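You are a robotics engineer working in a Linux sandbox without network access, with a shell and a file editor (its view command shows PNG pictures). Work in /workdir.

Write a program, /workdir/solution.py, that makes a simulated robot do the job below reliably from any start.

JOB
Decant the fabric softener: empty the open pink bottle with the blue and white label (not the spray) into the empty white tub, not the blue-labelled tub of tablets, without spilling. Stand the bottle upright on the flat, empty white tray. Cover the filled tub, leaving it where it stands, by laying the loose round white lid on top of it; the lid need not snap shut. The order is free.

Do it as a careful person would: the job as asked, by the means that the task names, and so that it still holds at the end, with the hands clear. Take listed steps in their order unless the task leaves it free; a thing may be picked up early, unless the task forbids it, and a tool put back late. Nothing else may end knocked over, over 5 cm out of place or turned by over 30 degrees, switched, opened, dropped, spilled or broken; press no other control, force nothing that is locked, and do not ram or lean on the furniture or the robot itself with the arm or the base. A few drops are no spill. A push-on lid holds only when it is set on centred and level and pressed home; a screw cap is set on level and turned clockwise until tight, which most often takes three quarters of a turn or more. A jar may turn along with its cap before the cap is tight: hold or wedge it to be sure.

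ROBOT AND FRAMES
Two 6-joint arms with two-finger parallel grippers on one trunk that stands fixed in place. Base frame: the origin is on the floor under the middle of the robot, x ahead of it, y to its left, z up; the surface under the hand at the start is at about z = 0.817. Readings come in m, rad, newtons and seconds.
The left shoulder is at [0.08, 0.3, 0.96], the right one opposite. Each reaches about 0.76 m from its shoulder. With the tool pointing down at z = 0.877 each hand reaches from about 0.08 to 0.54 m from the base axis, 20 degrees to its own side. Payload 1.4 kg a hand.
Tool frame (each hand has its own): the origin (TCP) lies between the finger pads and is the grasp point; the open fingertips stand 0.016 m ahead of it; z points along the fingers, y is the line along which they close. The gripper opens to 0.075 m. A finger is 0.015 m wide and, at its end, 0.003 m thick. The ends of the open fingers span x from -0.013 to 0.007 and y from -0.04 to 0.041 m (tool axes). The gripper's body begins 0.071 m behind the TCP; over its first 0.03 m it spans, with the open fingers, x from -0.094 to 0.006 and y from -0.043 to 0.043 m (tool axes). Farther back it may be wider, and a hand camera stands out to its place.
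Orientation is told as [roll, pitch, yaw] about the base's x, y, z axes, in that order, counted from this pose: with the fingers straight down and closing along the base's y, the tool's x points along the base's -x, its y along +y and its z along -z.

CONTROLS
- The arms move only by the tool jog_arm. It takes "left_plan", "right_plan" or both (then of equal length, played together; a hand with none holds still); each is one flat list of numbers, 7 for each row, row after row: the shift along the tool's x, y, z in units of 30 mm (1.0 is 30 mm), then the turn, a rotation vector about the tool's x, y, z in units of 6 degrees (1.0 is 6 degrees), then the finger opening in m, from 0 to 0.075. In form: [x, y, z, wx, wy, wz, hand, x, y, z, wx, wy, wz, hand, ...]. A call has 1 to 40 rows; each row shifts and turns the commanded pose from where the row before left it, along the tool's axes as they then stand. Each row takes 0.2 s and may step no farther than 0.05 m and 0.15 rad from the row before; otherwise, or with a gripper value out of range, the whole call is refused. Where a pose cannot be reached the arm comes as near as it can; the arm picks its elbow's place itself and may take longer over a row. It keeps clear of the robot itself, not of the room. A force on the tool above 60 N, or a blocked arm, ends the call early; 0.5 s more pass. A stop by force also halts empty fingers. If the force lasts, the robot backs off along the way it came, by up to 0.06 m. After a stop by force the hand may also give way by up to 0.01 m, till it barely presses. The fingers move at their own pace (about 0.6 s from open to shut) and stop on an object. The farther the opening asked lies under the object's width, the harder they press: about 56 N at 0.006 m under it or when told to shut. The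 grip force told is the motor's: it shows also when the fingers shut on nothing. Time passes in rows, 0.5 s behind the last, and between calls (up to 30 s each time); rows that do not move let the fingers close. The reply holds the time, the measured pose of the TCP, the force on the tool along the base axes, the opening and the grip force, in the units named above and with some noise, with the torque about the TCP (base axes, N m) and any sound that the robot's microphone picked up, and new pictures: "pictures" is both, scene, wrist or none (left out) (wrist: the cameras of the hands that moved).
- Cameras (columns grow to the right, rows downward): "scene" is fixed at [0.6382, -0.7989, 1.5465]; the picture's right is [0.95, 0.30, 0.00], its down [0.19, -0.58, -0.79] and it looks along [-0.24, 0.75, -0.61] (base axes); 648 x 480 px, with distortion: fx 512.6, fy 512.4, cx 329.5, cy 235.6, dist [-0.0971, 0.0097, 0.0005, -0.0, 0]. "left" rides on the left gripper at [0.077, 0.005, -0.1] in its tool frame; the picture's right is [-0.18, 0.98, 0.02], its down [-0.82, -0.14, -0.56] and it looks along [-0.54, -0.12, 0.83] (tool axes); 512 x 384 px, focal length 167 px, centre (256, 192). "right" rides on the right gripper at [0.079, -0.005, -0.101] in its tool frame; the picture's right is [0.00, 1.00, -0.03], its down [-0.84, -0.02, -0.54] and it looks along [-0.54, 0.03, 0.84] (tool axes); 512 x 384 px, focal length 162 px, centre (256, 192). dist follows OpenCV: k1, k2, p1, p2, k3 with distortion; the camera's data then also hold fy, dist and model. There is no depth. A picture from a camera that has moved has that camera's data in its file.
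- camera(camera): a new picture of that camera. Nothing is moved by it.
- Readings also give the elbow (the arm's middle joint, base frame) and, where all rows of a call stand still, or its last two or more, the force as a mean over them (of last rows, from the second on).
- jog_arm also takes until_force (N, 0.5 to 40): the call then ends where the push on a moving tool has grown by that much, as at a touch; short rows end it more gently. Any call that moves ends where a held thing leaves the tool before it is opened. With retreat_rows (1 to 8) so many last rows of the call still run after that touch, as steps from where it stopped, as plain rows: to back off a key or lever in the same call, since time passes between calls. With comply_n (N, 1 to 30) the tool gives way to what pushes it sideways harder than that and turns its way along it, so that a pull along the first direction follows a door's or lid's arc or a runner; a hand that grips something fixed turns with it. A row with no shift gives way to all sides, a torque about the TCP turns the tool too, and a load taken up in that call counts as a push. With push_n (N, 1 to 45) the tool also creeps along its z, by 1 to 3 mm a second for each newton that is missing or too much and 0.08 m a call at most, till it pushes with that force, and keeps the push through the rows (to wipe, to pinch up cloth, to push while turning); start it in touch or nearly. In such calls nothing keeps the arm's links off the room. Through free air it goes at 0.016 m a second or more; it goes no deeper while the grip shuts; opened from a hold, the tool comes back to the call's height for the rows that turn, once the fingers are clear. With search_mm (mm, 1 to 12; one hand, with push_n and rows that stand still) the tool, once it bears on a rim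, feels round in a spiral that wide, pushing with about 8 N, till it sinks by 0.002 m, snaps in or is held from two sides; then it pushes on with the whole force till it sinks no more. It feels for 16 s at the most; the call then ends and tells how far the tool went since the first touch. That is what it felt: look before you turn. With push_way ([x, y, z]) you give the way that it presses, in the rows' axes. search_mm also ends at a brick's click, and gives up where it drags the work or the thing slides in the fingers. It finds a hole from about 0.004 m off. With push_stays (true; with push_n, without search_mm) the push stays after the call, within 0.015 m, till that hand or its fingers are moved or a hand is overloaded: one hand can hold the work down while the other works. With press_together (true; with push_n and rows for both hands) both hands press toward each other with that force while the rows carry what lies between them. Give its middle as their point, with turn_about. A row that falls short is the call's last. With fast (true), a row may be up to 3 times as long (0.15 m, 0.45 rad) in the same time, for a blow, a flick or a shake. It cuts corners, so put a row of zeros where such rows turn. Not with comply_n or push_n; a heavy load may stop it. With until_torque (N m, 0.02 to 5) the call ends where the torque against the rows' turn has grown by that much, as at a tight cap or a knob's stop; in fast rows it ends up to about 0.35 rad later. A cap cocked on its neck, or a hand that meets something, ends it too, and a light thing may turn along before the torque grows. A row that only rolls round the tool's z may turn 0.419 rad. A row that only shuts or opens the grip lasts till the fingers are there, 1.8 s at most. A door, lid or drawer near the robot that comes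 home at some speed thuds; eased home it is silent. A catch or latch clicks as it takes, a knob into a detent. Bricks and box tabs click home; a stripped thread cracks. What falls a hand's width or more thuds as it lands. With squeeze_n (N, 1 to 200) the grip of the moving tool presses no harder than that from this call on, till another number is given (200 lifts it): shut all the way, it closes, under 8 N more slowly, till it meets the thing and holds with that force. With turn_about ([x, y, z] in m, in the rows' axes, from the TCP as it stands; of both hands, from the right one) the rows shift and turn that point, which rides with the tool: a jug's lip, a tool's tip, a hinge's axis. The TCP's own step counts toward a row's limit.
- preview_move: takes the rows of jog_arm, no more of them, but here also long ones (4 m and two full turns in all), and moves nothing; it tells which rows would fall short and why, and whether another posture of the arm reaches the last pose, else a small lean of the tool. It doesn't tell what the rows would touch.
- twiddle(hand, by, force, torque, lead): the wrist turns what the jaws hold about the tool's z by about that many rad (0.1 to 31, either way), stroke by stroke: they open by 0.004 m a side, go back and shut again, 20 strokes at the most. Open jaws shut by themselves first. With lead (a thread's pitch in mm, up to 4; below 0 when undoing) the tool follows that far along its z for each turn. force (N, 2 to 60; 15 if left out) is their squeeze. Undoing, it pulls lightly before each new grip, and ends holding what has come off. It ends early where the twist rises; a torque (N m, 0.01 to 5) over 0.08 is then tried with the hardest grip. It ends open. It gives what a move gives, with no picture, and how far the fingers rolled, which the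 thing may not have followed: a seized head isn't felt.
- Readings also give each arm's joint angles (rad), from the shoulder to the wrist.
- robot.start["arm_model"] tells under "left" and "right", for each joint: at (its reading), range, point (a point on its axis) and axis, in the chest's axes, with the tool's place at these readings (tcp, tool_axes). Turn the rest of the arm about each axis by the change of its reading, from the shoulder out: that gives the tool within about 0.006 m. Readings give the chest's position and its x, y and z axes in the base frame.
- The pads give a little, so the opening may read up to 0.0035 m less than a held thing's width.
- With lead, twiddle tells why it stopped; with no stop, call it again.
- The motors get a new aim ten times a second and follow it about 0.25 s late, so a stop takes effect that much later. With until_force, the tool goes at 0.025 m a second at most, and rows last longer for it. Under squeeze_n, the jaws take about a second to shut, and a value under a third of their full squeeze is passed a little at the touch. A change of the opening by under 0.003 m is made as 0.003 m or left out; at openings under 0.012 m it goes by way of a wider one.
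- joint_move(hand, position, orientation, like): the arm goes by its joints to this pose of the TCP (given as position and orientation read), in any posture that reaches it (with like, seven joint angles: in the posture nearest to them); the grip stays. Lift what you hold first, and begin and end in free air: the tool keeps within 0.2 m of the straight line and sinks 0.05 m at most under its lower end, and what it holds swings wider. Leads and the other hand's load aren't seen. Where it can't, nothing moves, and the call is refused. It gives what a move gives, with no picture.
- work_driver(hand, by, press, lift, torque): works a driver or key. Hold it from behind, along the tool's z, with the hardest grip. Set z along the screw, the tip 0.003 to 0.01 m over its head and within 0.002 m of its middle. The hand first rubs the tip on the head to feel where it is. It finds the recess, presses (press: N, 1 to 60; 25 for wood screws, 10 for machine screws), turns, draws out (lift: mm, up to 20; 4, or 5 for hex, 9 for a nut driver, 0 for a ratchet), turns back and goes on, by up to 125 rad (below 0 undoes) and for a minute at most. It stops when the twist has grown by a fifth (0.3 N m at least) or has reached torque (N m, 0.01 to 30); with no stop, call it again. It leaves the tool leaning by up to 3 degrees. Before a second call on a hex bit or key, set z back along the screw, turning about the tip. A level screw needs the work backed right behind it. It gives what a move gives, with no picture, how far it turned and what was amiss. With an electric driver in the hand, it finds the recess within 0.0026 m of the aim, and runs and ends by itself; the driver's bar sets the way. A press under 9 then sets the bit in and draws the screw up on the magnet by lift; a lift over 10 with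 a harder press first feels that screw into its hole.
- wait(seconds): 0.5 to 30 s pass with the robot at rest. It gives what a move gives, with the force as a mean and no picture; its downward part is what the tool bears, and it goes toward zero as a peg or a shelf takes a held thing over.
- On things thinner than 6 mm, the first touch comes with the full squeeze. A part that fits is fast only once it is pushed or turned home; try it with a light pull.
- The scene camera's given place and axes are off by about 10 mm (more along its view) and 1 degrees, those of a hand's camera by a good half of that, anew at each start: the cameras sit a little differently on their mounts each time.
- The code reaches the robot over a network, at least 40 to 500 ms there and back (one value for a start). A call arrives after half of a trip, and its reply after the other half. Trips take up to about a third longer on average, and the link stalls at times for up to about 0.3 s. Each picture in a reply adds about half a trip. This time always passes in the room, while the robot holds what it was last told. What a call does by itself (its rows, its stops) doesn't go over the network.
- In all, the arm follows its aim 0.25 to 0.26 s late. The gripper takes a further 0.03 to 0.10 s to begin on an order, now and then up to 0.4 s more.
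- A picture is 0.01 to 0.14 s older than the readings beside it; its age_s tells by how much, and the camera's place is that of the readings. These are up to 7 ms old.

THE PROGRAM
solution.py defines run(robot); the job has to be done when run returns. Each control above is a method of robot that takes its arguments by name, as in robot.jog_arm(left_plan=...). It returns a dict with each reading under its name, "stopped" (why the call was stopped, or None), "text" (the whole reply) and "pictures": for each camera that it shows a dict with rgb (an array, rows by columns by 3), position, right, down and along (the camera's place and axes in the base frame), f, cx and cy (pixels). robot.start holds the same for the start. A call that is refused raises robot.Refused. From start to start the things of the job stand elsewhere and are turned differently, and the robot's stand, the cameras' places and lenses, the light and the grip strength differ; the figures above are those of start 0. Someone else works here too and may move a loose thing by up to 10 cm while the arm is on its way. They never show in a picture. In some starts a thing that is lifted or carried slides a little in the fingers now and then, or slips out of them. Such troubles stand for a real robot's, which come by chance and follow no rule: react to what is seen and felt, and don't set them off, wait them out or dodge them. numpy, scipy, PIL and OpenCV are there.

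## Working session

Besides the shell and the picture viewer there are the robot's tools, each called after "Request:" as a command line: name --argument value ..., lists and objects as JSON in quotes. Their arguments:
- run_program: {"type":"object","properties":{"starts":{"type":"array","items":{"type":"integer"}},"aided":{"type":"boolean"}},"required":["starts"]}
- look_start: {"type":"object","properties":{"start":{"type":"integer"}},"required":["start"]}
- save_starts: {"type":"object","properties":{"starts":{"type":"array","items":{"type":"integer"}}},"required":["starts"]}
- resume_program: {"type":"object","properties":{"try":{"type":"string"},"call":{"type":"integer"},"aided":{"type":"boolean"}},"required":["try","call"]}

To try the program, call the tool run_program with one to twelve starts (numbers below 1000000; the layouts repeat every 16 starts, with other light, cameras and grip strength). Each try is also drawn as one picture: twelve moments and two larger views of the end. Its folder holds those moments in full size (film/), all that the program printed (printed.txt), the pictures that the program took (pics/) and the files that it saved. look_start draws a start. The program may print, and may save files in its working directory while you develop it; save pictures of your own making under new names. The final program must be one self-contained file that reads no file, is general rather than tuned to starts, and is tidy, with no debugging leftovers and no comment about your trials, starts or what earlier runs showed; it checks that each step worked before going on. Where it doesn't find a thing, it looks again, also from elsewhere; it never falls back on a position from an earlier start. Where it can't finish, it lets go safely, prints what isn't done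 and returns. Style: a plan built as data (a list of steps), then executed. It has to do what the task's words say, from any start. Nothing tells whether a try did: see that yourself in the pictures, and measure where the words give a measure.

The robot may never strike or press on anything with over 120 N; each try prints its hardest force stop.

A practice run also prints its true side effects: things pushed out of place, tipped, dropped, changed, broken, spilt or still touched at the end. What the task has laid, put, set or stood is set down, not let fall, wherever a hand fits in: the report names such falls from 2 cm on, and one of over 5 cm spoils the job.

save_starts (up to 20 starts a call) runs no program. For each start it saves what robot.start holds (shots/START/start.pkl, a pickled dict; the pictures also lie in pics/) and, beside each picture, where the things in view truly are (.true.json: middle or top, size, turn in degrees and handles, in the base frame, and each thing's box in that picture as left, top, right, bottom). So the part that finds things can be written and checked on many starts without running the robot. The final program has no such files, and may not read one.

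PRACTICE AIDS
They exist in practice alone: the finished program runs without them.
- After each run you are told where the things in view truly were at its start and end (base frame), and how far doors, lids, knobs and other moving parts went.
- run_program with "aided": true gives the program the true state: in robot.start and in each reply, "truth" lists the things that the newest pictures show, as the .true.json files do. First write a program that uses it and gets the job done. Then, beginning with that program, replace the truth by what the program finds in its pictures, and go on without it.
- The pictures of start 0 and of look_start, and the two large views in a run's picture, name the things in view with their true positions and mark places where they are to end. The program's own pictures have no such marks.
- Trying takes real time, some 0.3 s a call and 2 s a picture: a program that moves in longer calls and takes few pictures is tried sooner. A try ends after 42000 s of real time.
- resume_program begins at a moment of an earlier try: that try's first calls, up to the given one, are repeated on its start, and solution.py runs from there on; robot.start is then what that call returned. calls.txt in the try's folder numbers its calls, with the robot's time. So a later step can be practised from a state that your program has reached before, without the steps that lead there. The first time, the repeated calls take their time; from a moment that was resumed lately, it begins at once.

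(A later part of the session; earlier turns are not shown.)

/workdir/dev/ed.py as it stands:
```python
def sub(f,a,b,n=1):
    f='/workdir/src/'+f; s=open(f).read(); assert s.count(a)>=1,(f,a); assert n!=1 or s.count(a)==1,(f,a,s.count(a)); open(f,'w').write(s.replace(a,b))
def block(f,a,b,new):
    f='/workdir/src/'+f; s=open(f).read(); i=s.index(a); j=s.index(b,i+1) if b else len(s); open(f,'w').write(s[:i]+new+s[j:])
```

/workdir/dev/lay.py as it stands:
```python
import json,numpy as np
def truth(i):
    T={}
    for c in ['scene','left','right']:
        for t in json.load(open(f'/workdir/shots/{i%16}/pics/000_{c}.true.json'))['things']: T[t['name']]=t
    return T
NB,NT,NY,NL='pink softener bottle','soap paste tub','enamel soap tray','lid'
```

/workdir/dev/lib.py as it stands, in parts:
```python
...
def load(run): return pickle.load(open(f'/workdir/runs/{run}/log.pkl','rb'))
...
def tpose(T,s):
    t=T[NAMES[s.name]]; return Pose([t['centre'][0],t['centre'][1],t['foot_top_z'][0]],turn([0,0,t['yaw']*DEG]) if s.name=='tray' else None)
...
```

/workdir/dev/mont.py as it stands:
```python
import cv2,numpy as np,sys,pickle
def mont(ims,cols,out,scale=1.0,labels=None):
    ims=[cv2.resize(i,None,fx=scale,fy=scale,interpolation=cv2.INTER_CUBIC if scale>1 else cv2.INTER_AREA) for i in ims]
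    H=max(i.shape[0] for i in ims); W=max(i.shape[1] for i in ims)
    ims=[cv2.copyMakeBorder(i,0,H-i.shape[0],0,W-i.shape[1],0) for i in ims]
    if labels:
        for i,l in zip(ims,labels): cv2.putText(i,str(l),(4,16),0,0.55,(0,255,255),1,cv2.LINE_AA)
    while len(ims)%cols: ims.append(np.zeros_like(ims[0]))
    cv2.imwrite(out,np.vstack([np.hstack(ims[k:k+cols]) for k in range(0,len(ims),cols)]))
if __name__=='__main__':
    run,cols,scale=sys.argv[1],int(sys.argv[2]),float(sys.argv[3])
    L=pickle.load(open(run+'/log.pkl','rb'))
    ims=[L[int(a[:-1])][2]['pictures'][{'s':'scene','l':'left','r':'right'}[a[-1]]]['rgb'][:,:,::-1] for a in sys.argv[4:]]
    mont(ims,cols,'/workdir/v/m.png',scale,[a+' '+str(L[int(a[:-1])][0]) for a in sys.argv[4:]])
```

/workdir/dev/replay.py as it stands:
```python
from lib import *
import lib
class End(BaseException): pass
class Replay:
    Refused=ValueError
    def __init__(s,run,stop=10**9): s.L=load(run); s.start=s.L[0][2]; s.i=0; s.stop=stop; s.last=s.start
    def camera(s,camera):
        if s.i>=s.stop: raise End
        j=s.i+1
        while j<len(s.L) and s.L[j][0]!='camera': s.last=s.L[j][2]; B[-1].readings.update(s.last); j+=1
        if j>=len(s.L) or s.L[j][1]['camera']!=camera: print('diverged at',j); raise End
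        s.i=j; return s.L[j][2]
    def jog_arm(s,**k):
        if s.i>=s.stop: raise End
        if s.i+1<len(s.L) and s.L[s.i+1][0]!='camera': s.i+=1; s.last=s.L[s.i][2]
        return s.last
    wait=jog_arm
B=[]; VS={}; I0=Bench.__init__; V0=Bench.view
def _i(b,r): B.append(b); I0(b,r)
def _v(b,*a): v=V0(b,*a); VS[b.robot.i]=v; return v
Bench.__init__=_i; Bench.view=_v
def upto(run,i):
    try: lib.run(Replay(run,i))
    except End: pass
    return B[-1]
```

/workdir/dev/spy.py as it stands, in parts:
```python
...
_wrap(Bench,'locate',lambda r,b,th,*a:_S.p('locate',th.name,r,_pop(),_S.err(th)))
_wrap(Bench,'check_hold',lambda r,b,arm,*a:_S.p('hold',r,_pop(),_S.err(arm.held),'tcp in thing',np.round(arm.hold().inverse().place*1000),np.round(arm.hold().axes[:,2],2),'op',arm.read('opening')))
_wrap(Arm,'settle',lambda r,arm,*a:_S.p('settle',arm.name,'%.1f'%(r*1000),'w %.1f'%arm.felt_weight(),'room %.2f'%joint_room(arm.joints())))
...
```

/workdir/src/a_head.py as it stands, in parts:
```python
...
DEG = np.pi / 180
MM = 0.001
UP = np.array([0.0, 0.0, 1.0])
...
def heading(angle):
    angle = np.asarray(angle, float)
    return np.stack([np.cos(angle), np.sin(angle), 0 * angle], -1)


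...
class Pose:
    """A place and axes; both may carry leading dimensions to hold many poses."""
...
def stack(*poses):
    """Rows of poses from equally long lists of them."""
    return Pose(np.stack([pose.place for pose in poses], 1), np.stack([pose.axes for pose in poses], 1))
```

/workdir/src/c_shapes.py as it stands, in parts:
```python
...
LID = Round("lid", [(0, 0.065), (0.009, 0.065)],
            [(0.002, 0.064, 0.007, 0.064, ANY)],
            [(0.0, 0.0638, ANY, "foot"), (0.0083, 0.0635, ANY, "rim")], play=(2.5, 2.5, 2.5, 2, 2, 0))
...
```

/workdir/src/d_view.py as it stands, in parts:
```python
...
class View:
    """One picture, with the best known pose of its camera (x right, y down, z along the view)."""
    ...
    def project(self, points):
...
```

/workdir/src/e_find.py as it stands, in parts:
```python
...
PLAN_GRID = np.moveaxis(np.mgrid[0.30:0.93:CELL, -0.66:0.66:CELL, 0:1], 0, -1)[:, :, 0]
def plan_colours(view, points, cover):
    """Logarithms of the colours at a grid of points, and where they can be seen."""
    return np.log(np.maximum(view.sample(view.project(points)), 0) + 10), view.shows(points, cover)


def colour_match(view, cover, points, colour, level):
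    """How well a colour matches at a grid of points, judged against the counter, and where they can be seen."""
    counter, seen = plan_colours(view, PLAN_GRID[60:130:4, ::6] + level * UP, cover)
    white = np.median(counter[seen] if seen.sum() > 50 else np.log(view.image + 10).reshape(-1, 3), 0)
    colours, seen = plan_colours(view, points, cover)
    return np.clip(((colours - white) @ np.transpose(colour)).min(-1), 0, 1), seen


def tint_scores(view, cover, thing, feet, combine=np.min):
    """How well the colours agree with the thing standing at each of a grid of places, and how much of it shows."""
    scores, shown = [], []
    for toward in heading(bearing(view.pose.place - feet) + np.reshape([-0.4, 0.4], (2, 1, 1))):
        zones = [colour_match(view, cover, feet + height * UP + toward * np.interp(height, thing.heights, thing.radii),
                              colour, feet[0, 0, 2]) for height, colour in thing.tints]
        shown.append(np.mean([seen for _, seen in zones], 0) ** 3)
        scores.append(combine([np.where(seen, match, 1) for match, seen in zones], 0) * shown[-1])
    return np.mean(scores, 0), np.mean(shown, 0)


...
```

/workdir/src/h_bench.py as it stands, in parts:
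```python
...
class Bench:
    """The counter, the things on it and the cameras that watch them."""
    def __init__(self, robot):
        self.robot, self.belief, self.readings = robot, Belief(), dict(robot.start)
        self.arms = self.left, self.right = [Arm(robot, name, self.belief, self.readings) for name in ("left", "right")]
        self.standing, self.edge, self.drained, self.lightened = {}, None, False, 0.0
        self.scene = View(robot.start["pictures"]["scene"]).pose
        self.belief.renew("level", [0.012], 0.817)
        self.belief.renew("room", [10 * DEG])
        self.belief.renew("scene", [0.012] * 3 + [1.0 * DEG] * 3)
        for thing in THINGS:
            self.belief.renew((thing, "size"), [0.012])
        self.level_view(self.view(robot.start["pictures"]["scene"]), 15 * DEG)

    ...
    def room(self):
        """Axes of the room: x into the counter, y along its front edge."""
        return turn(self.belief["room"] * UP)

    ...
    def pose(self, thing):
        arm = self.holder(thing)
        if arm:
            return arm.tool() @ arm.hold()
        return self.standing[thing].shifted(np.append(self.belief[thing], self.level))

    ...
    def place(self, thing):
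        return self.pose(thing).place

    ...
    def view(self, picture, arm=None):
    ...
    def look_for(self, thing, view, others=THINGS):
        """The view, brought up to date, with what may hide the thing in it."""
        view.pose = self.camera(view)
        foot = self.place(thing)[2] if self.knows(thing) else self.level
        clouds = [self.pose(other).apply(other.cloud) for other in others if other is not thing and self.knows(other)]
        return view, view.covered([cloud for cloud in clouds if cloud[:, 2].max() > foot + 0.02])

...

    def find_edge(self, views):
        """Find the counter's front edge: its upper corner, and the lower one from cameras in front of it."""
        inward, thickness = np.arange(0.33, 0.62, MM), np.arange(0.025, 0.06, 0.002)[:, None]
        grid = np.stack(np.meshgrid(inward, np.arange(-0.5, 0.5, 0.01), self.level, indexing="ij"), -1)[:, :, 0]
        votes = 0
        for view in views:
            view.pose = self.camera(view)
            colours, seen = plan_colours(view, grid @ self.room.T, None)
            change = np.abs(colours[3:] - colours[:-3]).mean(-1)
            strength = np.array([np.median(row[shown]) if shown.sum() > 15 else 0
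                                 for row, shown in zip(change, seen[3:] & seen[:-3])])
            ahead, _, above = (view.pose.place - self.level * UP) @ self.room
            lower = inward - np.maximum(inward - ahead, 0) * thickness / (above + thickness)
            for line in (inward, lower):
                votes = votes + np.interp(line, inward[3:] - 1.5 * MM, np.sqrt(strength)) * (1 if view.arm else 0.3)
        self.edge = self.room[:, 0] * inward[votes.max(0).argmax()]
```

```bash
cd /workdir && for s in 103 109 111; do echo == $s; grep -v -E "settle|locate (tub|lid)|pink|<<|!!" runs/012_start$s/trace.txt | awk '{ if ($3=="locate" && $4=="tray" && NR<40) next; print }' | sed -e 's/the commanded pose.*//' -e 's/tcp in thing//' | cut -c1-135 | sed -n '6,52p'; done
```

```text
== 103
 15  15.8 >> take_bottle
 18  25.4 locate bottle True l0.74/1.0 [0.511 0.081 0.909] tilt 0.0
 21  28.6 locate bottle True l0.72/1.0 [0.511 0.081 0.909] tilt 0.0
 23  31.1 locate bottle True l0.71/0.9 [0.511 0.081 0.908] tilt 0.0
 24  33.1 fingers left 0.0624 [0.513 0.08  0.905] az -26 pitch 19 26.7
 28  37.9 hold False  [0.511 0.08  0.973] tilt 0.3  [ 2. -1. 91.] [-0.95 -0.   -0.33] op 0.0603
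 28  37.9 >> ready_to_pour
 28  37.9 >> pour
 29  40.8 SETBACK the left arm stopped short (stopped in row 5 (left hand): the held thing left the tool; 
 29  40.8 >> withdraw
 30  42.3 >> survey
 35  48.1 locate bottle True l0.79/0.9X l0.79/0.9 s0.81/0.8 r0.63/1.0 [0.533 0.069 0.908] tilt 0.0
 35  48.1 >> take_bottle
 38  57.7 locate bottle True l0.73/1.0 [0.532 0.066 0.908] tilt 0.0
 41  61.0 locate bottle True l0.72/1.0 [0.532 0.067 0.908] tilt 0.0
 43  63.6 locate bottle True l0.71/0.9 [0.532 0.067 0.908] tilt 0.0
 44  65.7 fingers left 0.0622 [0.535 0.064 0.905] az -26 pitch 19 26.9
 47  70.7 SETBACK the left arm stopped short (stopped in row 4 (left hand): the held thing left the tool; 
 47  70.7 >> withdraw
 48  72.3 >> survey
 52  75.1 >> take_bottle
 52  75.1 >> ready_to_pour
 52  75.1 >> pour
 54  83.6 SETBACK the left arm stopped short (stopped in row 8 (left hand): the held thing left the tool; 
 54  83.6 >> withdraw
 55  85.2 >> survey
 60  91.4 locate bottle True l0.76/0.8X l0.76/0.8 s0.65/0.8 r0.67/0.8 [0.598 0.029 0.908] tilt 0.0
 60  91.4 >> take_bottle
 63 101.5 locate bottle True l0.70/1.0 [0.598 0.027 0.908] tilt 0.0
 65 103.9 locate bottle True l0.69/1.0 [0.598 0.027 0.908] tilt 0.0
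 68 107.4 locate bottle True l0.71/0.9 [0.598 0.027 0.908] tilt 0.0
 69 109.5 fingers left 0.0636 [0.599 0.025 0.902] az -27 pitch 19 27.0
 73 114.4 hold True l0.62/0.8 [0.6   0.026 0.98 ] tilt 0.2  [ 0. -0. 88.] [-0.95 -0.   -0.33] op 0.0634
 73 114.4 >> ready_to_pour
 73 114.4 >> pour
 76 118.7 hold True l0.62/0.8 [0.622 0.02  0.984] tilt 0.4  [ 0. -0. 88.] [-0.95  0.   -0.33] op 0.0634
 83 127.7 hold True l0.59/0.8 [ 0.611 -0.004  0.977] tilt 44.1  [ 2. -1. 89.] [-0.94 -0.01 -0.35] op 0.0629
 91 134.7 hold True l0.57/0.8 [0.62  0.002 0.962] tilt 58.1  [-2.  1. 90.] [-0.95 -0.   -0.31] op 0.0629
100 142.8 hold True l0.58/0.8 [0.621 0.007 0.962] tilt 69.3  [-3.  1. 90.] [-0.95 -0.   -0.3 ] op 0.0629
111 153.2 hold True l0.59/0.8 [0.62  0.009 0.966] tilt 81.2  [-2.  2. 90.] [-0.95 -0.01 -0.31] op 0.0629
121 162.6 hold True l0.57/0.8 [0.619 0.008 0.98 ] tilt 93.6  [-2.  2. 90.] [-0.95 -0.01 -0.3 ] op 0.0627
131 171.9 hold True l0.60/0.8 [ 0.615 -0.001  0.997] tilt 105.8  [-3.  2. 90.] [-0.95 -0.01 -0.3 ] op 0.0624
140 180.0 hold True l0.63/0.8 [ 0.609 -0.016  1.016] tilt 117.5  [-3.  2. 90.] [-0.95 -0.01 -0.3 ] op 0.0623
148 186.5 hold True l0.64/0.8 [ 0.601 -0.031  1.027] tilt 129.9  [-2.  2. 90.] [-0.95 -0.01 -0.3 ] op 0.0623
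152 199.9 >> bottle_emptied
153 199.9 >> stand_bottle
157 204.0 locate tray True s0.87/0.8 r0.94/1.0 [0.542 0.24  0.821] tilt 0.0
== 109
 15  23.7 >> take_bottle
 18  35.9 locate bottle True r0.77/1.0 [0.535 0.111 0.91 ] tilt 0.0
 20  39.4 locate bottle True r0.72/1.0 [0.535 0.111 0.911] tilt 0.0
 23  44.7 locate bottle True r0.70/0.9 [0.535 0.111 0.911] tilt 0.0
 24  48.4 fingers right 0.0621 [0.536 0.113 0.908] az 41 pitch 19 32.6
 28  55.5 hold True r0.65/0.8X r0.65/0.8 [0.53  0.107 0.95 ] tilt 3.2  [  6.   6. 112.] [-0.92 -0.01 -0.4 ] op 0.0621
 28  55.5 >> ready_to_pour
 28  55.5 >> pour
 31  66.3 hold True r0.66/0.8 [ 0.618 -0.266  0.986] tilt 0.4  [  6.   5. 112.] [-0.92 -0.01 -0.39] op 0.0621
 36  76.1 hold True r0.67/0.8X r0.67/0.8 [ 0.612 -0.239  0.964] tilt 35.5  [  7.   6. 112.] [-0.83  0.   -0.56] op 0.0621
 44  88.7 hold True r0.61/0.8 [ 0.617 -0.25   0.969] tilt 56.6  [  7.   6. 112.] [-0.83 -0.   -0.56] op 0.0621
 54 103.4 hold True r0.61/0.8 [ 0.617 -0.255  0.962] tilt 68.7  [  7.   6. 112.] [-0.83 -0.   -0.56] op 0.0621
 63 116.3 hold True r0.61/0.8 [ 0.617 -0.258  0.964] tilt 81.2  [  7.   6. 112.] [-0.82 -0.   -0.57] op 0.0621
 71 127.8 hold True r0.56/0.8 [ 0.616 -0.255  0.98 ] tilt 94.0  [  7.   6. 113.] [-0.83 -0.01 -0.56] op 0.0621
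 82 144.2 hold True r0.59/0.8 [ 0.613 -0.246  0.995] tilt 106.0  [  7.   5. 113.] [-0.83 -0.   -0.56] op 0.0618
 90 155.4 hold True r0.62/0.8 [ 0.609 -0.231  1.011] tilt 117.9  [  7.   5. 113.] [-0.83  0.   -0.56] op 0.0618
 96 163.5 hold True r0.64/0.8 [ 0.612 -0.211  1.026] tilt 128.8  [  7.   5. 113.] [-0.83  0.   -0.56] op 0.0618
100 179.6 >> bottle_emptied
101 179.6 >> stand_bottle
102 185.3 SETBACK the right arm stopped short (stopped in row 15 (right hand): the held thing left the tool; 
102 185.3 >> withdraw
104 190.6 >> survey
109 197.9 locate bottle False  [ 0.472 -0.122  0.91 ] tilt 0.0
114 209.6 locate bottle False  [ 0.472 -0.122  0.91 ] tilt 0.0
119 219.0 locate bottle False  [ 0.472 -0.122  0.91 ] tilt 0.0
119 219.0 >> stand_bottle
122 228.4 locate bottle False  [ 0.472 -0.122  0.91 ] tilt 0.0
122 228.4 SETBACK the bottle is not where it was
122 228.4 >> withdraw
124 235.1 >> survey
129 243.1 locate bottle False  [ 0.472 -0.122  0.91 ] tilt 0.0
134 254.7 locate bottle False  [ 0.472 -0.122  0.91 ] tilt 0.0
139 264.2 locate bottle False  [ 0.472 -0.122  0.91 ] tilt 0.0
139 264.2 >> stand_bottle
142 273.8 locate bottle False  [ 0.472 -0.122  0.91 ] tilt 0.0
142 273.8 SETBACK the bottle is not where it was
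142 273.8 >> withdraw
144 280.4 >> survey
149 288.5 locate bottle False  [ 0.472 -0.122  0.91 ] tilt 0.0
149 288.5 locate tray True l0.96/1.0 s0.91/1.0 r0.94/1.0 [0.553 0.285 0.823] tilt 0.0
154 300.6 locate bottle False  [ 0.472 -0.122  0.91 ] tilt 0.0
159 310.2 locate bottle False  [ 0.472 -0.122  0.91 ] tilt 0.0
159 310.2 >> stand_bottle
162 320.0 locate bottle False  [ 0.472 -0.122  0.91 ] tilt 0.0
162 320.0 SETBACK the bottle is not where it was
162 320.0 >> withdraw
164 326.7 >> survey
== 111
 15  19.5 >> take_bottle
 18  30.4 locate bottle True l0.72/1.0 [0.602 0.113 0.92 ] tilt 0.0
 20  33.1 locate bottle True l0.71/1.0 [0.603 0.112 0.92 ] tilt 0.0
 23  37.3 locate bottle True l0.71/0.9 [0.603 0.113 0.919] tilt 0.0
 24  39.8 fingers left 0.0636 [0.604 0.112 0.916] az -19 pitch 19 28.7
 26  43.9 SETBACK the left arm stopped short (stopped in row 6 (left hand): the held thing left the tool; 
 26  43.9 >> withdraw
 27  45.7 >> survey
 31  49.3 >> take_bottle
 31  49.3 >> ready_to_pour
 31  49.3 >> pour
 33  59.2 SETBACK the left arm stopped short (stopped in row 14 (left hand): the held thing left the tool; 
 33  59.2 >> withdraw
 34  61.0 >> survey
 38  64.6 >> take_bottle
 38  64.6 >> ready_to_pour
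 38  64.6 >> pour
 42  73.8 hold False  [0.576 0.097 0.996] tilt 0.4  [ 2. -1. 90.] [-0.94  0.   -0.33] op 0.028
 49  84.8 hold False  [0.561 0.071 0.978] tilt 44.1  [ 2. -1. 90.] [-0.94  0.   -0.33] op 0.0279
 55  91.1 hold False  [0.566 0.079 0.968] tilt 56.8  [ 2. -1. 90.] [-0.94  0.   -0.33] op 0.0279
 61  97.5 hold False  [0.57  0.084 0.972] tilt 68.8  [ 2. -1. 90.] [-0.94  0.   -0.33] op 0.0279
 72 110.3 hold False  [0.571 0.086 0.975] tilt 80.9  [ 2. -1. 90.] [-0.94  0.   -0.33] op 0.0279
 82 121.9 hold False  [0.571 0.084 0.993] tilt 93.7  [ 2. -1. 90.] [-0.94  0.   -0.33] op 0.026
 94 136.6 hold False  [0.566 0.075 1.01 ] tilt 105.3  [ 2. -1. 90.] [-0.94  0.   -0.33] op 0.0259
106 150.6 hold False  [0.561 0.062 1.027] tilt 117.7  [ 2. -1. 90.] [-0.94  0.   -0.33] op 0.0259
117 163.5 hold False  [0.556 0.045 1.044] tilt 129.7  [ 2. -1. 90.] [-0.94  0.   -0.33] op 0.0258
123 180.7 >> bottle_emptied
124 180.7 >> stand_bottle
128 186.6 SETBACK the tray has been moved
128 186.6 >> withdraw
129 190.8 >> survey
133 194.4 locate tray True s0.94/0.8 r0.84/0.6 [0.509 0.449 0.832] tilt 0.0
133 194.4 >> stand_bottle
138 201.8 locate tray True s0.95/0.6 r0.69/1.0 [0.509 0.449 0.832] tilt 0.0
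139 207.7 SETBACK the left arm stopped short (stopped in row 9 (left hand): the held thing left the tool; 
139 207.7 >> withdraw
140 209.4 >> survey
145 217.0 locate bottle True l0.70/1.0X l0.70/1.0 s0.79/0.5 r0.70/0.8 [0.549 0.445 0.918] tilt 0.0
145 217.0 locate tray True s0.95/0.6 l0.93/0.5 r0.86/0.4 [0.507 0.45  0.832] tilt 0.0
145 217.0 >> stand_bottle
148 226.8 locate bottle True l0.82/1.0 [0.548 0.445 0.919] tilt 0.0
151 230.9 locate bottle True l0.80/1.0 [0.548 0.445 0.919] tilt 0.0
155 236.1 locate bottle True l0.73/0.8 [0.548 0.445 0.919] tilt 0.0
156 238.6 fingers left 0.0645 [0.55  0.445 0.908] az 17 pitch 24 28.0
160 244.2 hold False  [0.55  0.447 0.988] tilt 0.4  [ 2.  0. 83.] [-0.91  0.   -0.41] op 0.0603
164 246.3 locate tray True s0.94/0.6 r0.73/1.0 [0.506 0.449 0.832] tilt 0.0
166 251.1 hold False  [0.512 0.452 0.961] tilt 3.0  [ 2.  0. 83.] [-0.91  0.   -0.41] op 0.0601
```

```bash
cd /workdir && cat > dev/rd.py <<'E'
import pickle,sys,numpy as np
run,h,a,b=sys.argv[1],sys.argv[2],int(sys.argv[3]),int(sys.argv[4]); L=pickle.load(open(f'/workdir/runs/{run}/log.pkl','rb'))
for i in range(a,b):
    n,k,r,_=L[i]
    if n!='camera': print(i,n[:3],len(k.get(h+'_plan',[]))//7,r.get('time'),np.round(r[h+'_position'],3),r[h+'_opening'],r[h+'_grip_force'],r[h+'_ft_force'][2],(r['stopped'] or '')[:18],[l[:60] for l in r['text'].split('\n') if 'sound' in l or 'heard' in l] or '')
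E
python3 dev/rd.py 012_start103 left 23 31; echo;  python3 dev/rd.py 012_start103 left 44 56;echo;  python3 dev/rd.py 012_start103 left 69 74; echo; python3 dev/rd.py 012_start109 right 24 36; echo; python3 dev/rd.py 012_start109 right 99 104; echo;  python3 dev/rd.py 012_start111 left 24 42; grep -A22 ">> draw_lid_out" runs/012_start100/trace.txt | head -24 | cut -c1-140; python3 - <<'E'
import sys; sys.path.insert(0,'dev')
from mont import *
ims=[];lab=[]
for run,a in (('103','28l'),('103','50l'),('109','28r'),('109','36r'),('111','29l'),('111','42l')):
    L=pickle.load(open(f'runs/012_start{run}/log.pkl','rb')); ims.append(L[int(a[:-1])][2]['pictures'][{'s':'scene','l':'left','r':'right'}[a[-1]]]['rgb'][:,:,::-1]); lab.append(run+' '+a)
mont(ims,3,'v/m.png',0.8,lab)
E
```

```text
24 jog 3 33.1 [0.518 0.079 0.895] 0.0624 26.7 -0.2  
25 jog 4 34.5 [0.51  0.082 0.898] 0.0624 26.9 -4.1  
26 jog 6 36.3 [0.516 0.08  0.932] 0.0652 0.1 -3.0  
27 jog 5 37.9 [0.516 0.078 0.96 ] 0.0603 26.5 -5.0  
29 jog 11 40.8 [0.576 0.038 1.001] 0.0084 0.1 -0.6 stopped in row 5 ( 
30 wai 0 42.3 [0.576 0.037 1.001] 0.0007 0.1 -0.2  

44 jog 3 65.7 [0.539 0.062 0.896] 0.0622 26.9 0.4  
45 jog 4 67.0 [0.533 0.067 0.898] 0.062 27.1 -4.6  
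46 jog 6 68.8 [0.534 0.066 0.923] 0.0619 28.3 -5.0  
47 jog 6 70.7 [0.547 0.06  0.988] 0.03 7.7 0.6 stopped in row 4 ( 
48 wai 0 72.3 [0.547 0.06  0.989] 0.03 30.5 -0.2  
51 jog 0 75.1 [0.547 0.06  0.989] 0.03 30.4 0.7  
53 jog 0 80.7 [0.547 0.06  0.989] 0.03 30.9 0.2  
54 jog 11 83.6 [0.623 0.012 1.019] 0.0 12.7 -0.1 stopped in row 8 ( 
55 wai 0 85.2 [0.624 0.013 1.019] 0.0 12.6 -1.1  

69 jog 3 109.5 [0.602 0.023 0.894] 0.0636 27.0 1.6  
70 jog 4 110.8 [0.598 0.027 0.896] 0.0634 27.1 -3.6  
71 jog 6 112.6 [0.597 0.027 0.924] 0.0634 27.4 -5.5  
72 jog 6 114.4 [0.602 0.023 0.966] 0.0634 26.9 -6.3  

24 jog 3 48.4 [0.536 0.117 0.91 ] 0.0621 32.6 1.0  
25 jog 4 50.4 [0.534 0.114 0.912] 0.0621 31.8 -4.4  
26 jog 6 53.1 [0.532 0.112 0.934] 0.0621 32.1 -0.2  
27 jog 7 55.5 [0.534 0.116 0.971] 0.0621 32.0 -5.2  
29 jog 35 64.7 [ 0.621 -0.253  1.013] 0.0621 32.8 -4.8  
30 jog 3 66.3 [ 0.621 -0.254  1.   ] 0.0621 32.8 -6.6  
34 jog 13 73.0 [ 0.615 -0.239  0.981] 0.0621 32.4 2.1  
35 jog 10 76.1 [ 0.61  -0.219  0.977] 0.0621 32.7 -0.9  

99 wai 0 171.4 [ 0.605 -0.192  1.016] 0.0618 29.8 0.0  
100 jog 36 179.6 [ 0.584 -0.252  0.967] 0.0618 30.5 -0.8  
102 jog 25 185.3 [ 0.484 -0.118  0.997] 0.03 0.0 -2.1 stopped in row 15  ['heard: thud, thud']
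103 wai 0 187.3 [ 0.484 -0.118  0.997] 0.0 30.6 -0.4  

24 jog 3 39.8 [0.598 0.11  0.924] 0.0636 28.7 1.4  
25 jog 4 41.4 [0.595 0.113 0.926] 0.0636 28.9 -4.6  
26 jog 6 43.9 [0.604 0.109 0.981] 0.0412 29.1 0.0 stopped in row 6 ( 
27 wai 0 45.7 [0.604 0.109 0.981] 0.0412 28.8 0.5  
30 jog 0 49.3 [0.604 0.109 0.981] 0.0412 28.3 0.0  
32 jog 0 55.4 [0.604 0.109 0.981] 0.0412 28.3 -0.6  
33 jog 14 59.2 [0.563 0.096 1.001] 0.028 30.4 -0.2 stopped in row 14  
34 wai 0 61.0 [0.563 0.096 1.001] 0.028 29.5 -0.8  
37 jog 0 64.6 [0.563 0.096 1.001] 0.028 30.3 0.8  
39 jog 0 71.3 [0.563 0.096 1.001] 0.028 29.6 -0.1  
40 jog 3 72.7 [0.564 0.098 1.   ] 0.028 29.5 0.1  
41 jog 2 73.8 [0.566 0.098 1.001] 0.028 29.5 -0.3  
118 148.7 >> draw_lid_out
122 158.0 locate lid True r0.66/1.0 s0.73/0.8 [ 0.527 -0.258  0.827] tilt 0.0
125 160.2 locate lid True r0.67/1.0 s0.70/0.7 [ 0.527 -0.259  0.826] tilt 0.0
126 165.7 fingers right 0.0 [ 0.531 -0.259  0.877] az 5 pitch 75 3.9
128 168.8 bear (-4.0,) [ 0.529 -0.258  0.851] None
129 174.8    !! heard: thud, thud
131 177.3 settle right 0.7 w 2.4 room 0.86
132 178.2 bear (0.0,) [ 0.426 -0.268  0.851] None
136 181.9 locate lid False  [ 0.527 -0.259  0.826] tilt 0.0
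136 181.9 SETBACK the lid is not where it was
136 181.9 >> withdraw
138 187.3 >> survey
143 192.1 locate bottle True l0.67/1.0 s0.72/1.0 r0.71/1.0 [0.543 0.395 0.919] tilt 0.0
143 192.1 locate tub True r0.73/1.0 l0.66/1.0 s0.77/1.0 [ 0.535 -0.047  0.87 ] tilt 0.0
143 192.1 locate lid False  [ 0.527 -0.259  0.826] tilt 0.0
143 192.1 locate tray True l0.88/0.5 s0.87/0.9 r0.87/0.8 [0.542 0.395 0.829] tilt 0.0
148 200.9 locate lid False  [ 0.527 -0.259  0.826] tilt 0.0
153 206.9 locate lid False  [ 0.527 -0.259  0.826] tilt 0.0
153 206.9 >> draw_lid_out
157 213.2 locate lid False  [ 0.527 -0.259  0.826] tilt 0.0
157 213.2 SETBACK the lid is not where it was
157 213.2 >> withdraw
159 218.7 >> survey
164 223.8 locate bottle True l0.66/1.0 s0.72/1.0 r0.70/1.0 [0.543 0.395 0.919] tilt 0.0
```

View /workdir/v/m.png

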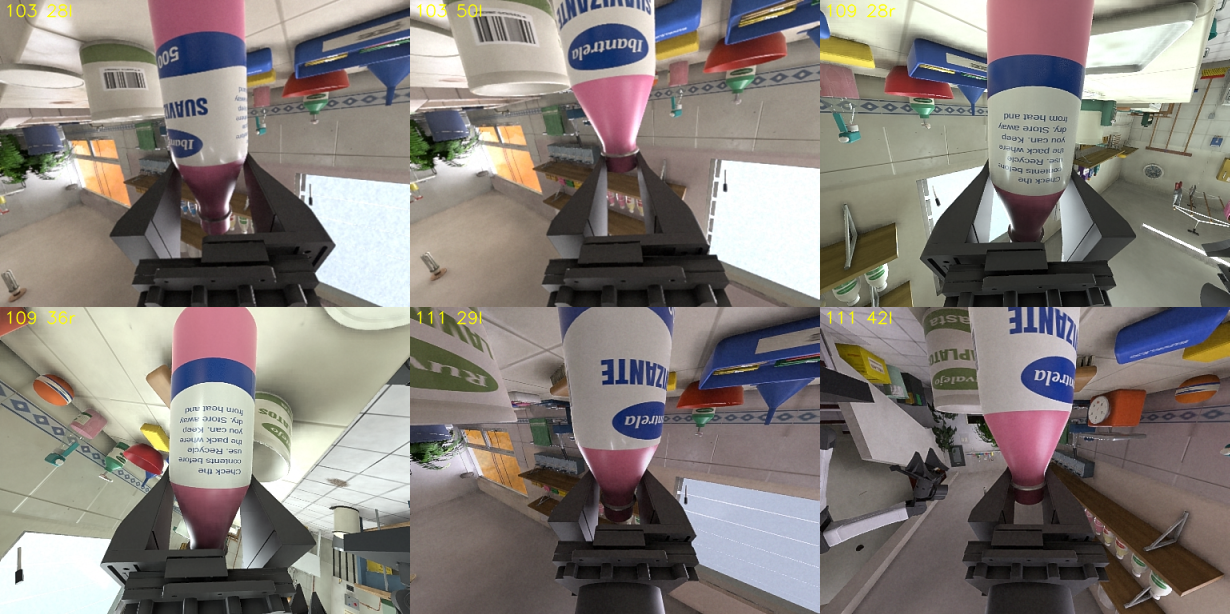

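```bash
cd /workdir/dev && cat > t15.py <<'E'
# collect the views given to find_edge, with camera poses, for offline work
from replay import *
import os
D=[]; F0=Bench.find_edge
def fe(b,vs,*a):
    F0(b,vs,*a); s=int(RUN.split('start')[1])%16; T=truth(s); psi=(T[NL]['yaw']%360-180)*DEG; te=tpose(T,LID).place@heading(psi)-0.039
    D.append((RUN,[dict(pic=b.robot.L[i][2]['pictures'][v.arm.name if v.arm else 'scene'],place=v.pose.place,axes=v.pose.axes,cover=v.cover.astype(np.float16),arm=bool(v.arm)) for v in vs for i in VS if VS[i] is v],b.level,b.room,te)); print('%.0f'%((b.edge@b.room[:,0]-te)*1000),end=' ')
Bench.find_edge=fe; lib.print=lambda *a:0
L0=Bench.locate; lp=lib.likely_poses
def loc(b,t,*a):
    lib.likely_poses=(lambda *a:[]) if t in b.standing else lp
    return L0(b,t,*a)
Bench.locate=loc
for RUN in sys.argv[2:]: print(RUN,end=' '); VS.clear(); upto(RUN,10**9); print()
pickle.dump(D,open(f'../v/edge{sys.argv[1]}.pkl','wb'))
E
export OMP_NUM_THREADS=1 OPENBLAS_NUM_THREADS=1; (python3 t15.py A 012_start{100,101,102,104,105,106,107,108,110} > ../v/a.txt & python3 t15.py B 011_start{10,23,5,6,8,9,11,4} 012_start{103,109,111} > ../v/b.txt; wait); cat ../v/a.txt ../v/b.txt | grep -v '^$'
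```

```text
012_start100 -102 -99 -100 3 3 2 3 3 2 3 3 -101 3 3 
012_start101 -0 4 2 
012_start102 2 3 5 
012_start104 4 0 0 
012_start105 5 4 4 
012_start106 3 1 1 
012_start107 6 1 1 
012_start108 -2 1 2 
012_start110 -148 5 3 
011_start10 1 0 2 
011_start23 2 3 4 
011_start5 9 3 2 
011_start6 3 2 5 
011_start8 -17 1 1 
011_start9 5 5 5 
011_start11 5 -1 1 
011_start4 4 1 diverged at 26
012_start103 1 2 4 diverged at 38
012_start109 -0 3 4 4 5 4 4 6 4 4 6 4 4 5 
012_start111 9 5 diverged at 130
```

```bash
cd /workdir/dev && cat > t16.py <<'E'
from lib import *
def data():
    out=[]
    for run,vs,level,room,te in pickle.load(open('../v/edgeA.pkl','rb'))+pickle.load(open('../v/edgeB.pkl','rb')):
        V=[]
        for d in vs: v=View(d['pic']); v.pose=Pose(d['place'],d['axes']); v.cover=d['cover'].astype(np.float32); v.arm=d['arm']; V.append(v)
        out.append((run,V,level,room,te))
    return out
if __name__=='__main__':
    D=data(); ims=[]
    for k in (1,2):
        run,V,level,room,te=D[k]
        for v in V:
            im=v.rgb[:,:,::-1].copy()
            for e,c in ((te,(0,255,0)),(te-0.1,(0,0,255))):
                for p in v.project(np.array([[e,y,level] for y in np.arange(-.5,.5,.04)])@room.T): cv2.circle(im,tuple(np.round(p).astype(int).tolist()),2,c,-1)
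            ims.append(cv2.resize(im,(512,384)))
    mont(ims,2,'../v/m.png')
E
python3 t16.py
```

```text
(no output)
```

View /workdir/v/m.png

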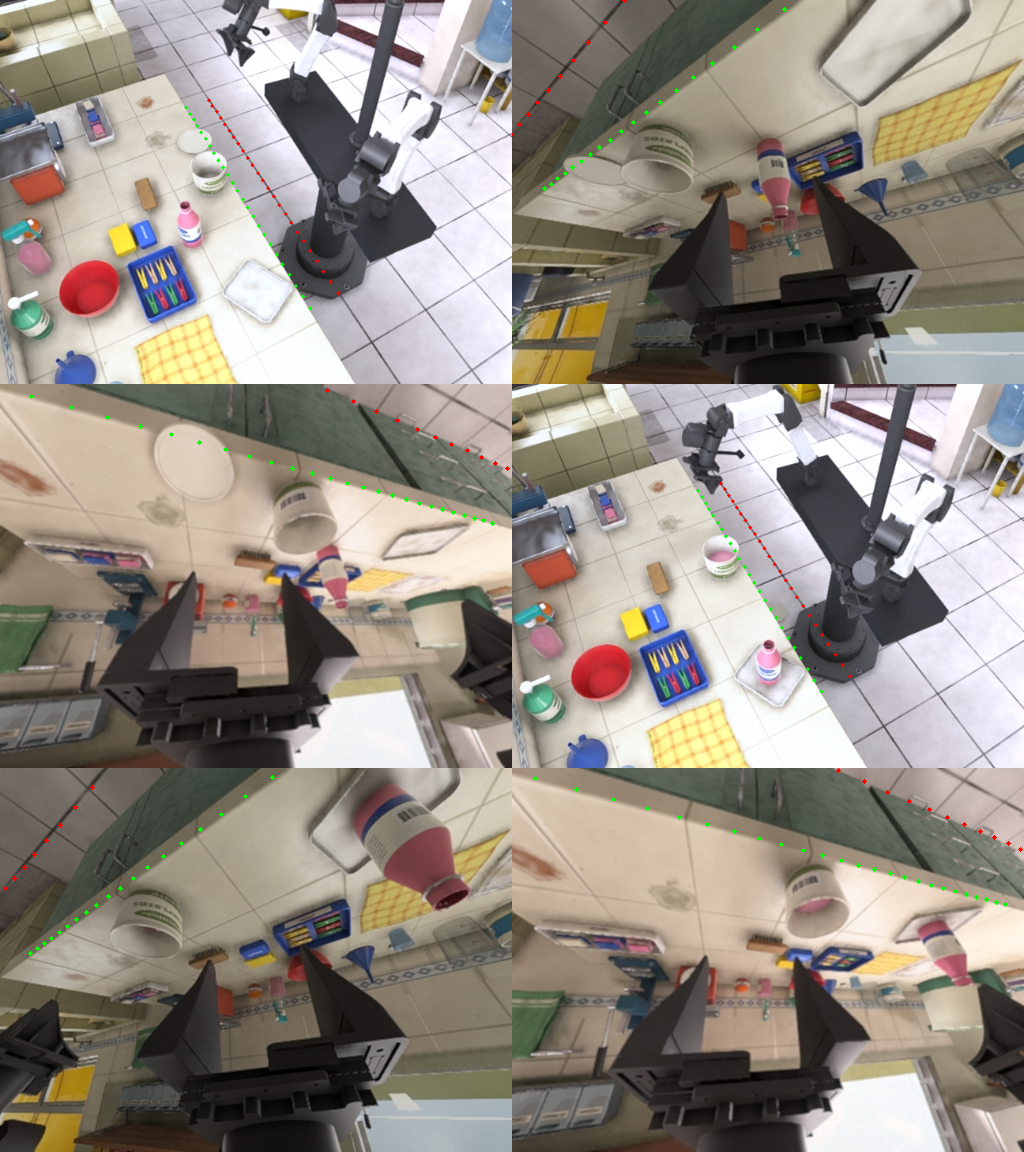

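```bash
cd /workdir/dev && python3 - <<'E'
from ed import *
block('h_bench.py','    def find_edge(',None,'''    def find_edge(self, views):
        """Find the counter's front edge: roughly from all views so far, and finely from these."""
        votes = sum(edge_votes(self.look_for(None, view, ())[0], self.room, self.level) for view in views)
        self.edge_votes = self.edge_votes + votes
        near = np.abs(EDGE_DEPTHS - EDGE_DEPTHS[self.edge_votes.max(0).argmax()]) < 0.008
        self.edge = self.room[:, 0] * EDGE_DEPTHS[near][votes.max(0)[near].argmax()]


''')
sub('h_bench.py','self.standing, self.edge, self.drained, self.lightened = {}, None, False, 0.0','self.standing, self.edge, self.edge_votes = {}, None, 0.0\n        self.drained, self.lightened = False, 0.0')
sub('e_find.py','''-1)[:, :, 0]
''','''-1)[:, :, 0]
EDGE_DEPTHS, EDGE_THICKNESSES = np.arange(0.33, 0.66, MM), np.arange(0.025, 0.06, 0.002)[:, None]
''')
open('../src/e_find.py','a').write('''def edge_votes(view, room, level):
    """For each thickness and depth, how well a view agrees with the counter's front edge lying there.

    Its upper corner shows as a line, and so does the lower one from in front; behind it, all is of one colour.
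    """
    grid = np.stack(np.meshgrid(EDGE_DEPTHS, np.arange(-0.5, 0.5, 0.01), level, indexing="ij"), -1)[:, :, 0]
    colours, seen = plan_colours(view, grid @ room.T, None)

    def along_edge(values, shown):
        return np.array([np.median(row[part]) if part.sum() > 15 else 0 for row, part in zip(values, shown)])

    strength = np.sqrt(along_edge(np.abs(colours[3:] - colours[:-3]).mean(-1), seen[3:] & seen[:-3]))
    ahead, _, above = (view.pose.place - level * UP) @ room
    lower = EDGE_DEPTHS - np.maximum(EDGE_DEPTHS - ahead, 0) * EDGE_THICKNESSES / (above + EDGE_THICKNESSES)
    lines = sum(np.interp(depths, EDGE_DEPTHS[3:] - 1.5 * MM, strength) for depths in (EDGE_DEPTHS, lower))
    unlike = along_edge(np.abs(colours - counter_colour(view, None, level)).max(-1), seen)
    strange = np.cumsum(np.clip(unlike - 0.3, 0, 0.3)[::-1])[::-1]
    return (lines - 0.15 * strange) * (1 if view.arm else 0.3)


''')
block('e_find.py','def colour_match(','def tint_scores','''def counter_colour(view, cover, level):
    colours, seen = plan_colours(view, PLAN_GRID[60:130:4, ::6] + level * UP, cover)
    return np.median(colours[seen] if seen.sum() > 50 else np.log(view.image + 10).reshape(-1, 3), 0)


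def colour_match(view, cover, points, colour, level):
    """How well a colour matches at a grid of points, judged against the counter, and where they can be seen."""
    colours, seen = plan_colours(view, points, cover)
    return np.clip(((colours - counter_colour(view, cover, level)) @ np.transpose(colour)).min(-1), 0, 1), seen


''')
E
cat > t17.py <<'E'
from t16 import *
last=None
for run,V,level,room,te in data():
    if run!=last: print(); print(run,end=' '); last=run; n=0
    n+=1
    votes=sum(edge_votes(v,room,level) for v in V); th=EDGE_THICKNESSES[votes.max(1).argmax(),0]; votes=votes.max(0); d=EDGE_DEPTHS-te; good=abs(d-0.003)<0.008
    if n<4 or len(V)==1: print('%.0f/%.2f/t%.0f'%(d[votes.argmax()]*1000,votes[good].max()-votes[~good].max(),th*1000),end='  ')
E
python3 t17.py
```

```text
012_start100 3/0.65/t59  2/0.95/t59  2/0.94/t59  
012_start101 9/0.25/t59  4/1.24/t59  2/0.29/t57  
012_start102 2/0.45/t59  4/1.21/t59  5/0.22/t59  
012_start104 4/0.56/t59  0/0.56/t59  0/0.15/t59  
012_start105 5/1.09/t59  4/1.03/t59  4/0.19/t59  
012_start106 3/1.10/t59  1/1.12/t59  1/0.20/t57  
012_start107 6/0.81/t59  1/0.85/t59  1/0.26/t59  
012_start108 -2/0.75/t59  1/1.05/t59  2/0.18/t59  
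012_start110 11/-0.02/t59  5/0.93/t59  3/0.17/t57  
011_start10 1/0.83/t59  0/0.83/t59  2/0.15/t59  
011_start23 2/1.06/t59  3/1.02/t59  4/0.35/t59  
011_start5 9/0.36/t59  3/1.11/t59  2/0.31/t59  
011_start6 3/0.69/t59  2/1.04/t59  5/0.34/t59  
011_start8 8/0.16/t59  1/0.76/t59  1/0.15/t59  
011_start9 5/0.68/t59  5/1.08/t59  5/0.26/t57  
011_start11 5/0.68/t59  -1/0.83/t59  1/0.24/t59  
011_start4 4/1.02/t59  2/1.10/t59  
012_start103 1/0.61/t57  2/1.02/t59  4/1.02/t59  
012_start109 -0/0.23/t59  4/1.05/t59  4/1.29/t59  
012_start111 9/0.87/t59  5/1.13/t59  
```

```bash
cd /workdir/dev && sed -i 's/np.arange(0.025, 0.06, 0.002)\[:, None\]/np.arange(0.04, 0.075, 0.002)[:, None]/' ../src/e_find.py && python3 t17.py | cut -d' ' -f2- | paste - - ; grep -v -E "settle|locate (tub|lid)|pink|<<|!!" ../runs/012_start111/trace.txt | sed -n '53,64p' | cut -c1-130; tail -5 ../runs/012_start111/trace.txt | cut -c1-130;  python3 rd.py 012_start111 left 156 170
```

```text
	5/0.79/t66  3/1.18/t66  4/1.13/t64  
10/0.07/t62  4/1.35/t60  3/0.37/t60  	4/0.88/t66  4/1.47/t62  5/0.21/t60  
4/0.64/t58  0/0.60/t60  0/0.15/t58  	6/0.89/t62  5/1.22/t62  5/0.20/t62  
4/1.28/t64  1/1.11/t60  2/0.19/t60  	8/0.37/t64  1/0.91/t60  2/0.22/t62  
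-1/0.76/t62  1/1.21/t60  2/0.16/t60  	11/-0.02/t60  6/0.65/t62  3/0.14/t58  
2/0.86/t62  1/0.85/t62  3/0.18/t62  	2/1.17/t60  4/1.19/t66  5/0.35/t62  
10/0.10/t62  4/1.40/t62  3/0.38/t62  	3/1.09/t60  3/1.25/t62  5/0.33/t60  
9/0.08/t64  1/0.81/t60  1/0.15/t60  	5/0.70/t60  6/0.87/t62  5/0.26/t58  
6/0.70/t62  -0/0.89/t62  1/0.23/t58  	5/1.15/t64  3/1.24/t64  
2/0.63/t60  3/1.21/t62  5/0.87/t62  	5/0.34/t74  4/1.24/t60  5/1.30/t62  
10/0.18/t64  6/0.95/t62  	
156 238.6 fingers left 0.0645 [0.55  0.445 0.908] az 17 pitch 24 28.0
160 244.2 hold False  [0.55  0.447 0.988] tilt 0.4 tcp in thing [ 2.  0. 83.] [-0.91  0.   -0.41] op 0.0603
164 246.3 locate tray True s0.94/0.6 r0.73/1.0 [0.506 0.449 0.832] tilt 0.0
166 251.1 hold False  [0.512 0.452 0.961] tilt 3.0 tcp in thing [ 2.  0. 83.] [-0.91  0.   -0.41] op 0.0601
183 278.8 SETBACK the bottle has met something before it stood
183 278.8 >> withdraw
184 280.5 >> survey
188 284.3 locate tray True l0.93/0.4 s0.93/0.6 r0.78/0.5 [0.507 0.45  0.832] tilt 0.0
188 284.3 >> stand_bottle
193 291.2 locate tray True s0.95/0.6 r0.80/1.0 [0.507 0.45  0.832] tilt 0.0
195 296.4 hold False  [0.513 0.453 0.962] tilt 3.2 tcp in thing [ 2.  0. 83.] [-0.91  0.   -0.41] op 0.0595
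212 324.1 SETBACK the bottle has met something before it stood
245 378.1 hold False  [0.525 0.129 0.96 ] tilt 3.5 tcp in thing [ 2.  0. 83.] [-0.91  0.   -0.41] op 0.0582
249 387.3 settle left 29.8 w -10.7 room 0.83
262 406.2 SETBACK the bottle has met something before it stood
263 407.6 fingers right 0.075 [ 0.296 -0.379  1.05 ] az 15 pitch 60 0.1
263 407.6 cpu 44
156 jog 3 238.6 [0.548 0.448 0.921] 0.0645 28.0 0.3  
157 jog 4 240.2 [0.541 0.448 0.922] 0.0645 27.6 -4.1  
158 jog 6 242.7 [0.549 0.448 0.966] 0.0603 29.4 -3.1  
159 jog 4 244.2 [0.549 0.45  0.989] 0.0603 29.5 -3.8  
161 jog 4 246.3 [0.508 0.455 0.993] 0.0603 29.7 -1.3  
165 jog 7 251.1 [0.512 0.456 0.962] 0.0601 28.4 3.0  
167 jog 7 253.8 [0.516 0.457 0.962] 0.0601 27.5 5.3  
168 jog 7 255.9 [0.516 0.457 0.961] 0.0601 28.0 4.8  
169 jog 7 258.1 [0.517 0.457 0.961] 0.0601 28.0 4.9  
```

View /workdir/runs/012_start111/film.png

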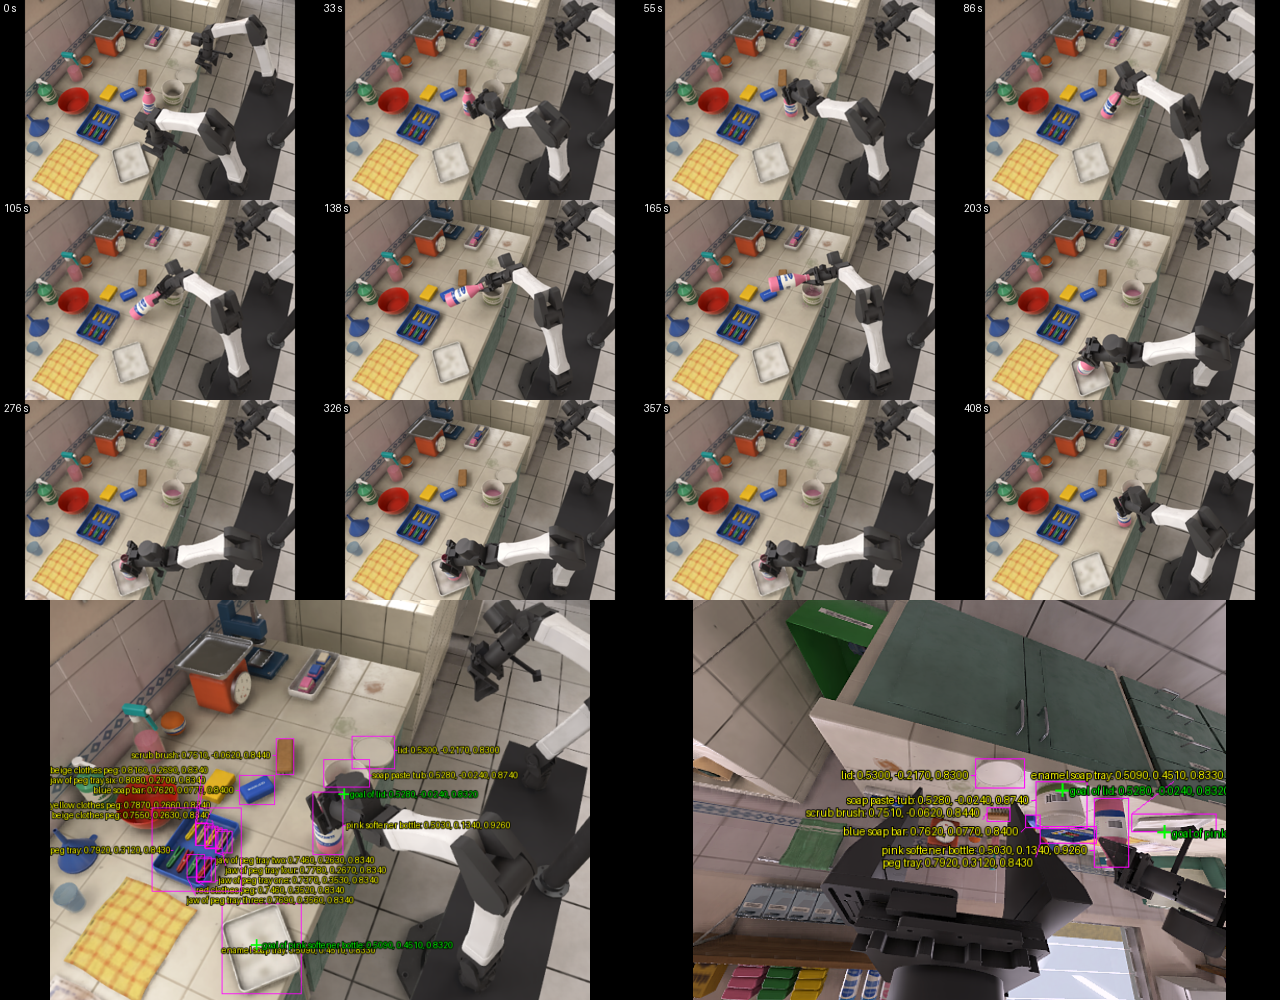

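```bash
cd /workdir && sed -n '24,36p' runs/012_start109/trace.txt | grep settle | cut -c1-60; python3 dev/mont.py runs/012_start109 3 0.8 33s 38s 105s 31r 96r 109r
```

```text
 33  66.3 settle right 1.6 w 2.1 room 0.31
 34  73.0 settle right 2.6 w 3.2 room 0.47
 40  83.8 settle right 0.6 w 3.9 room 0.36
 41  85.5 settle right 1.6 w 6.4 room 0.39
 42  87.1 settle right 4.2 w 6.6 room 0.45
 48  95.2 settle right 3.1 w 4.8 room 0.48
 50  98.4 settle right 1.2 w 4.9 room 0.52
 52 101.7 settle right 2.3 w 5.4 room 0.55
```

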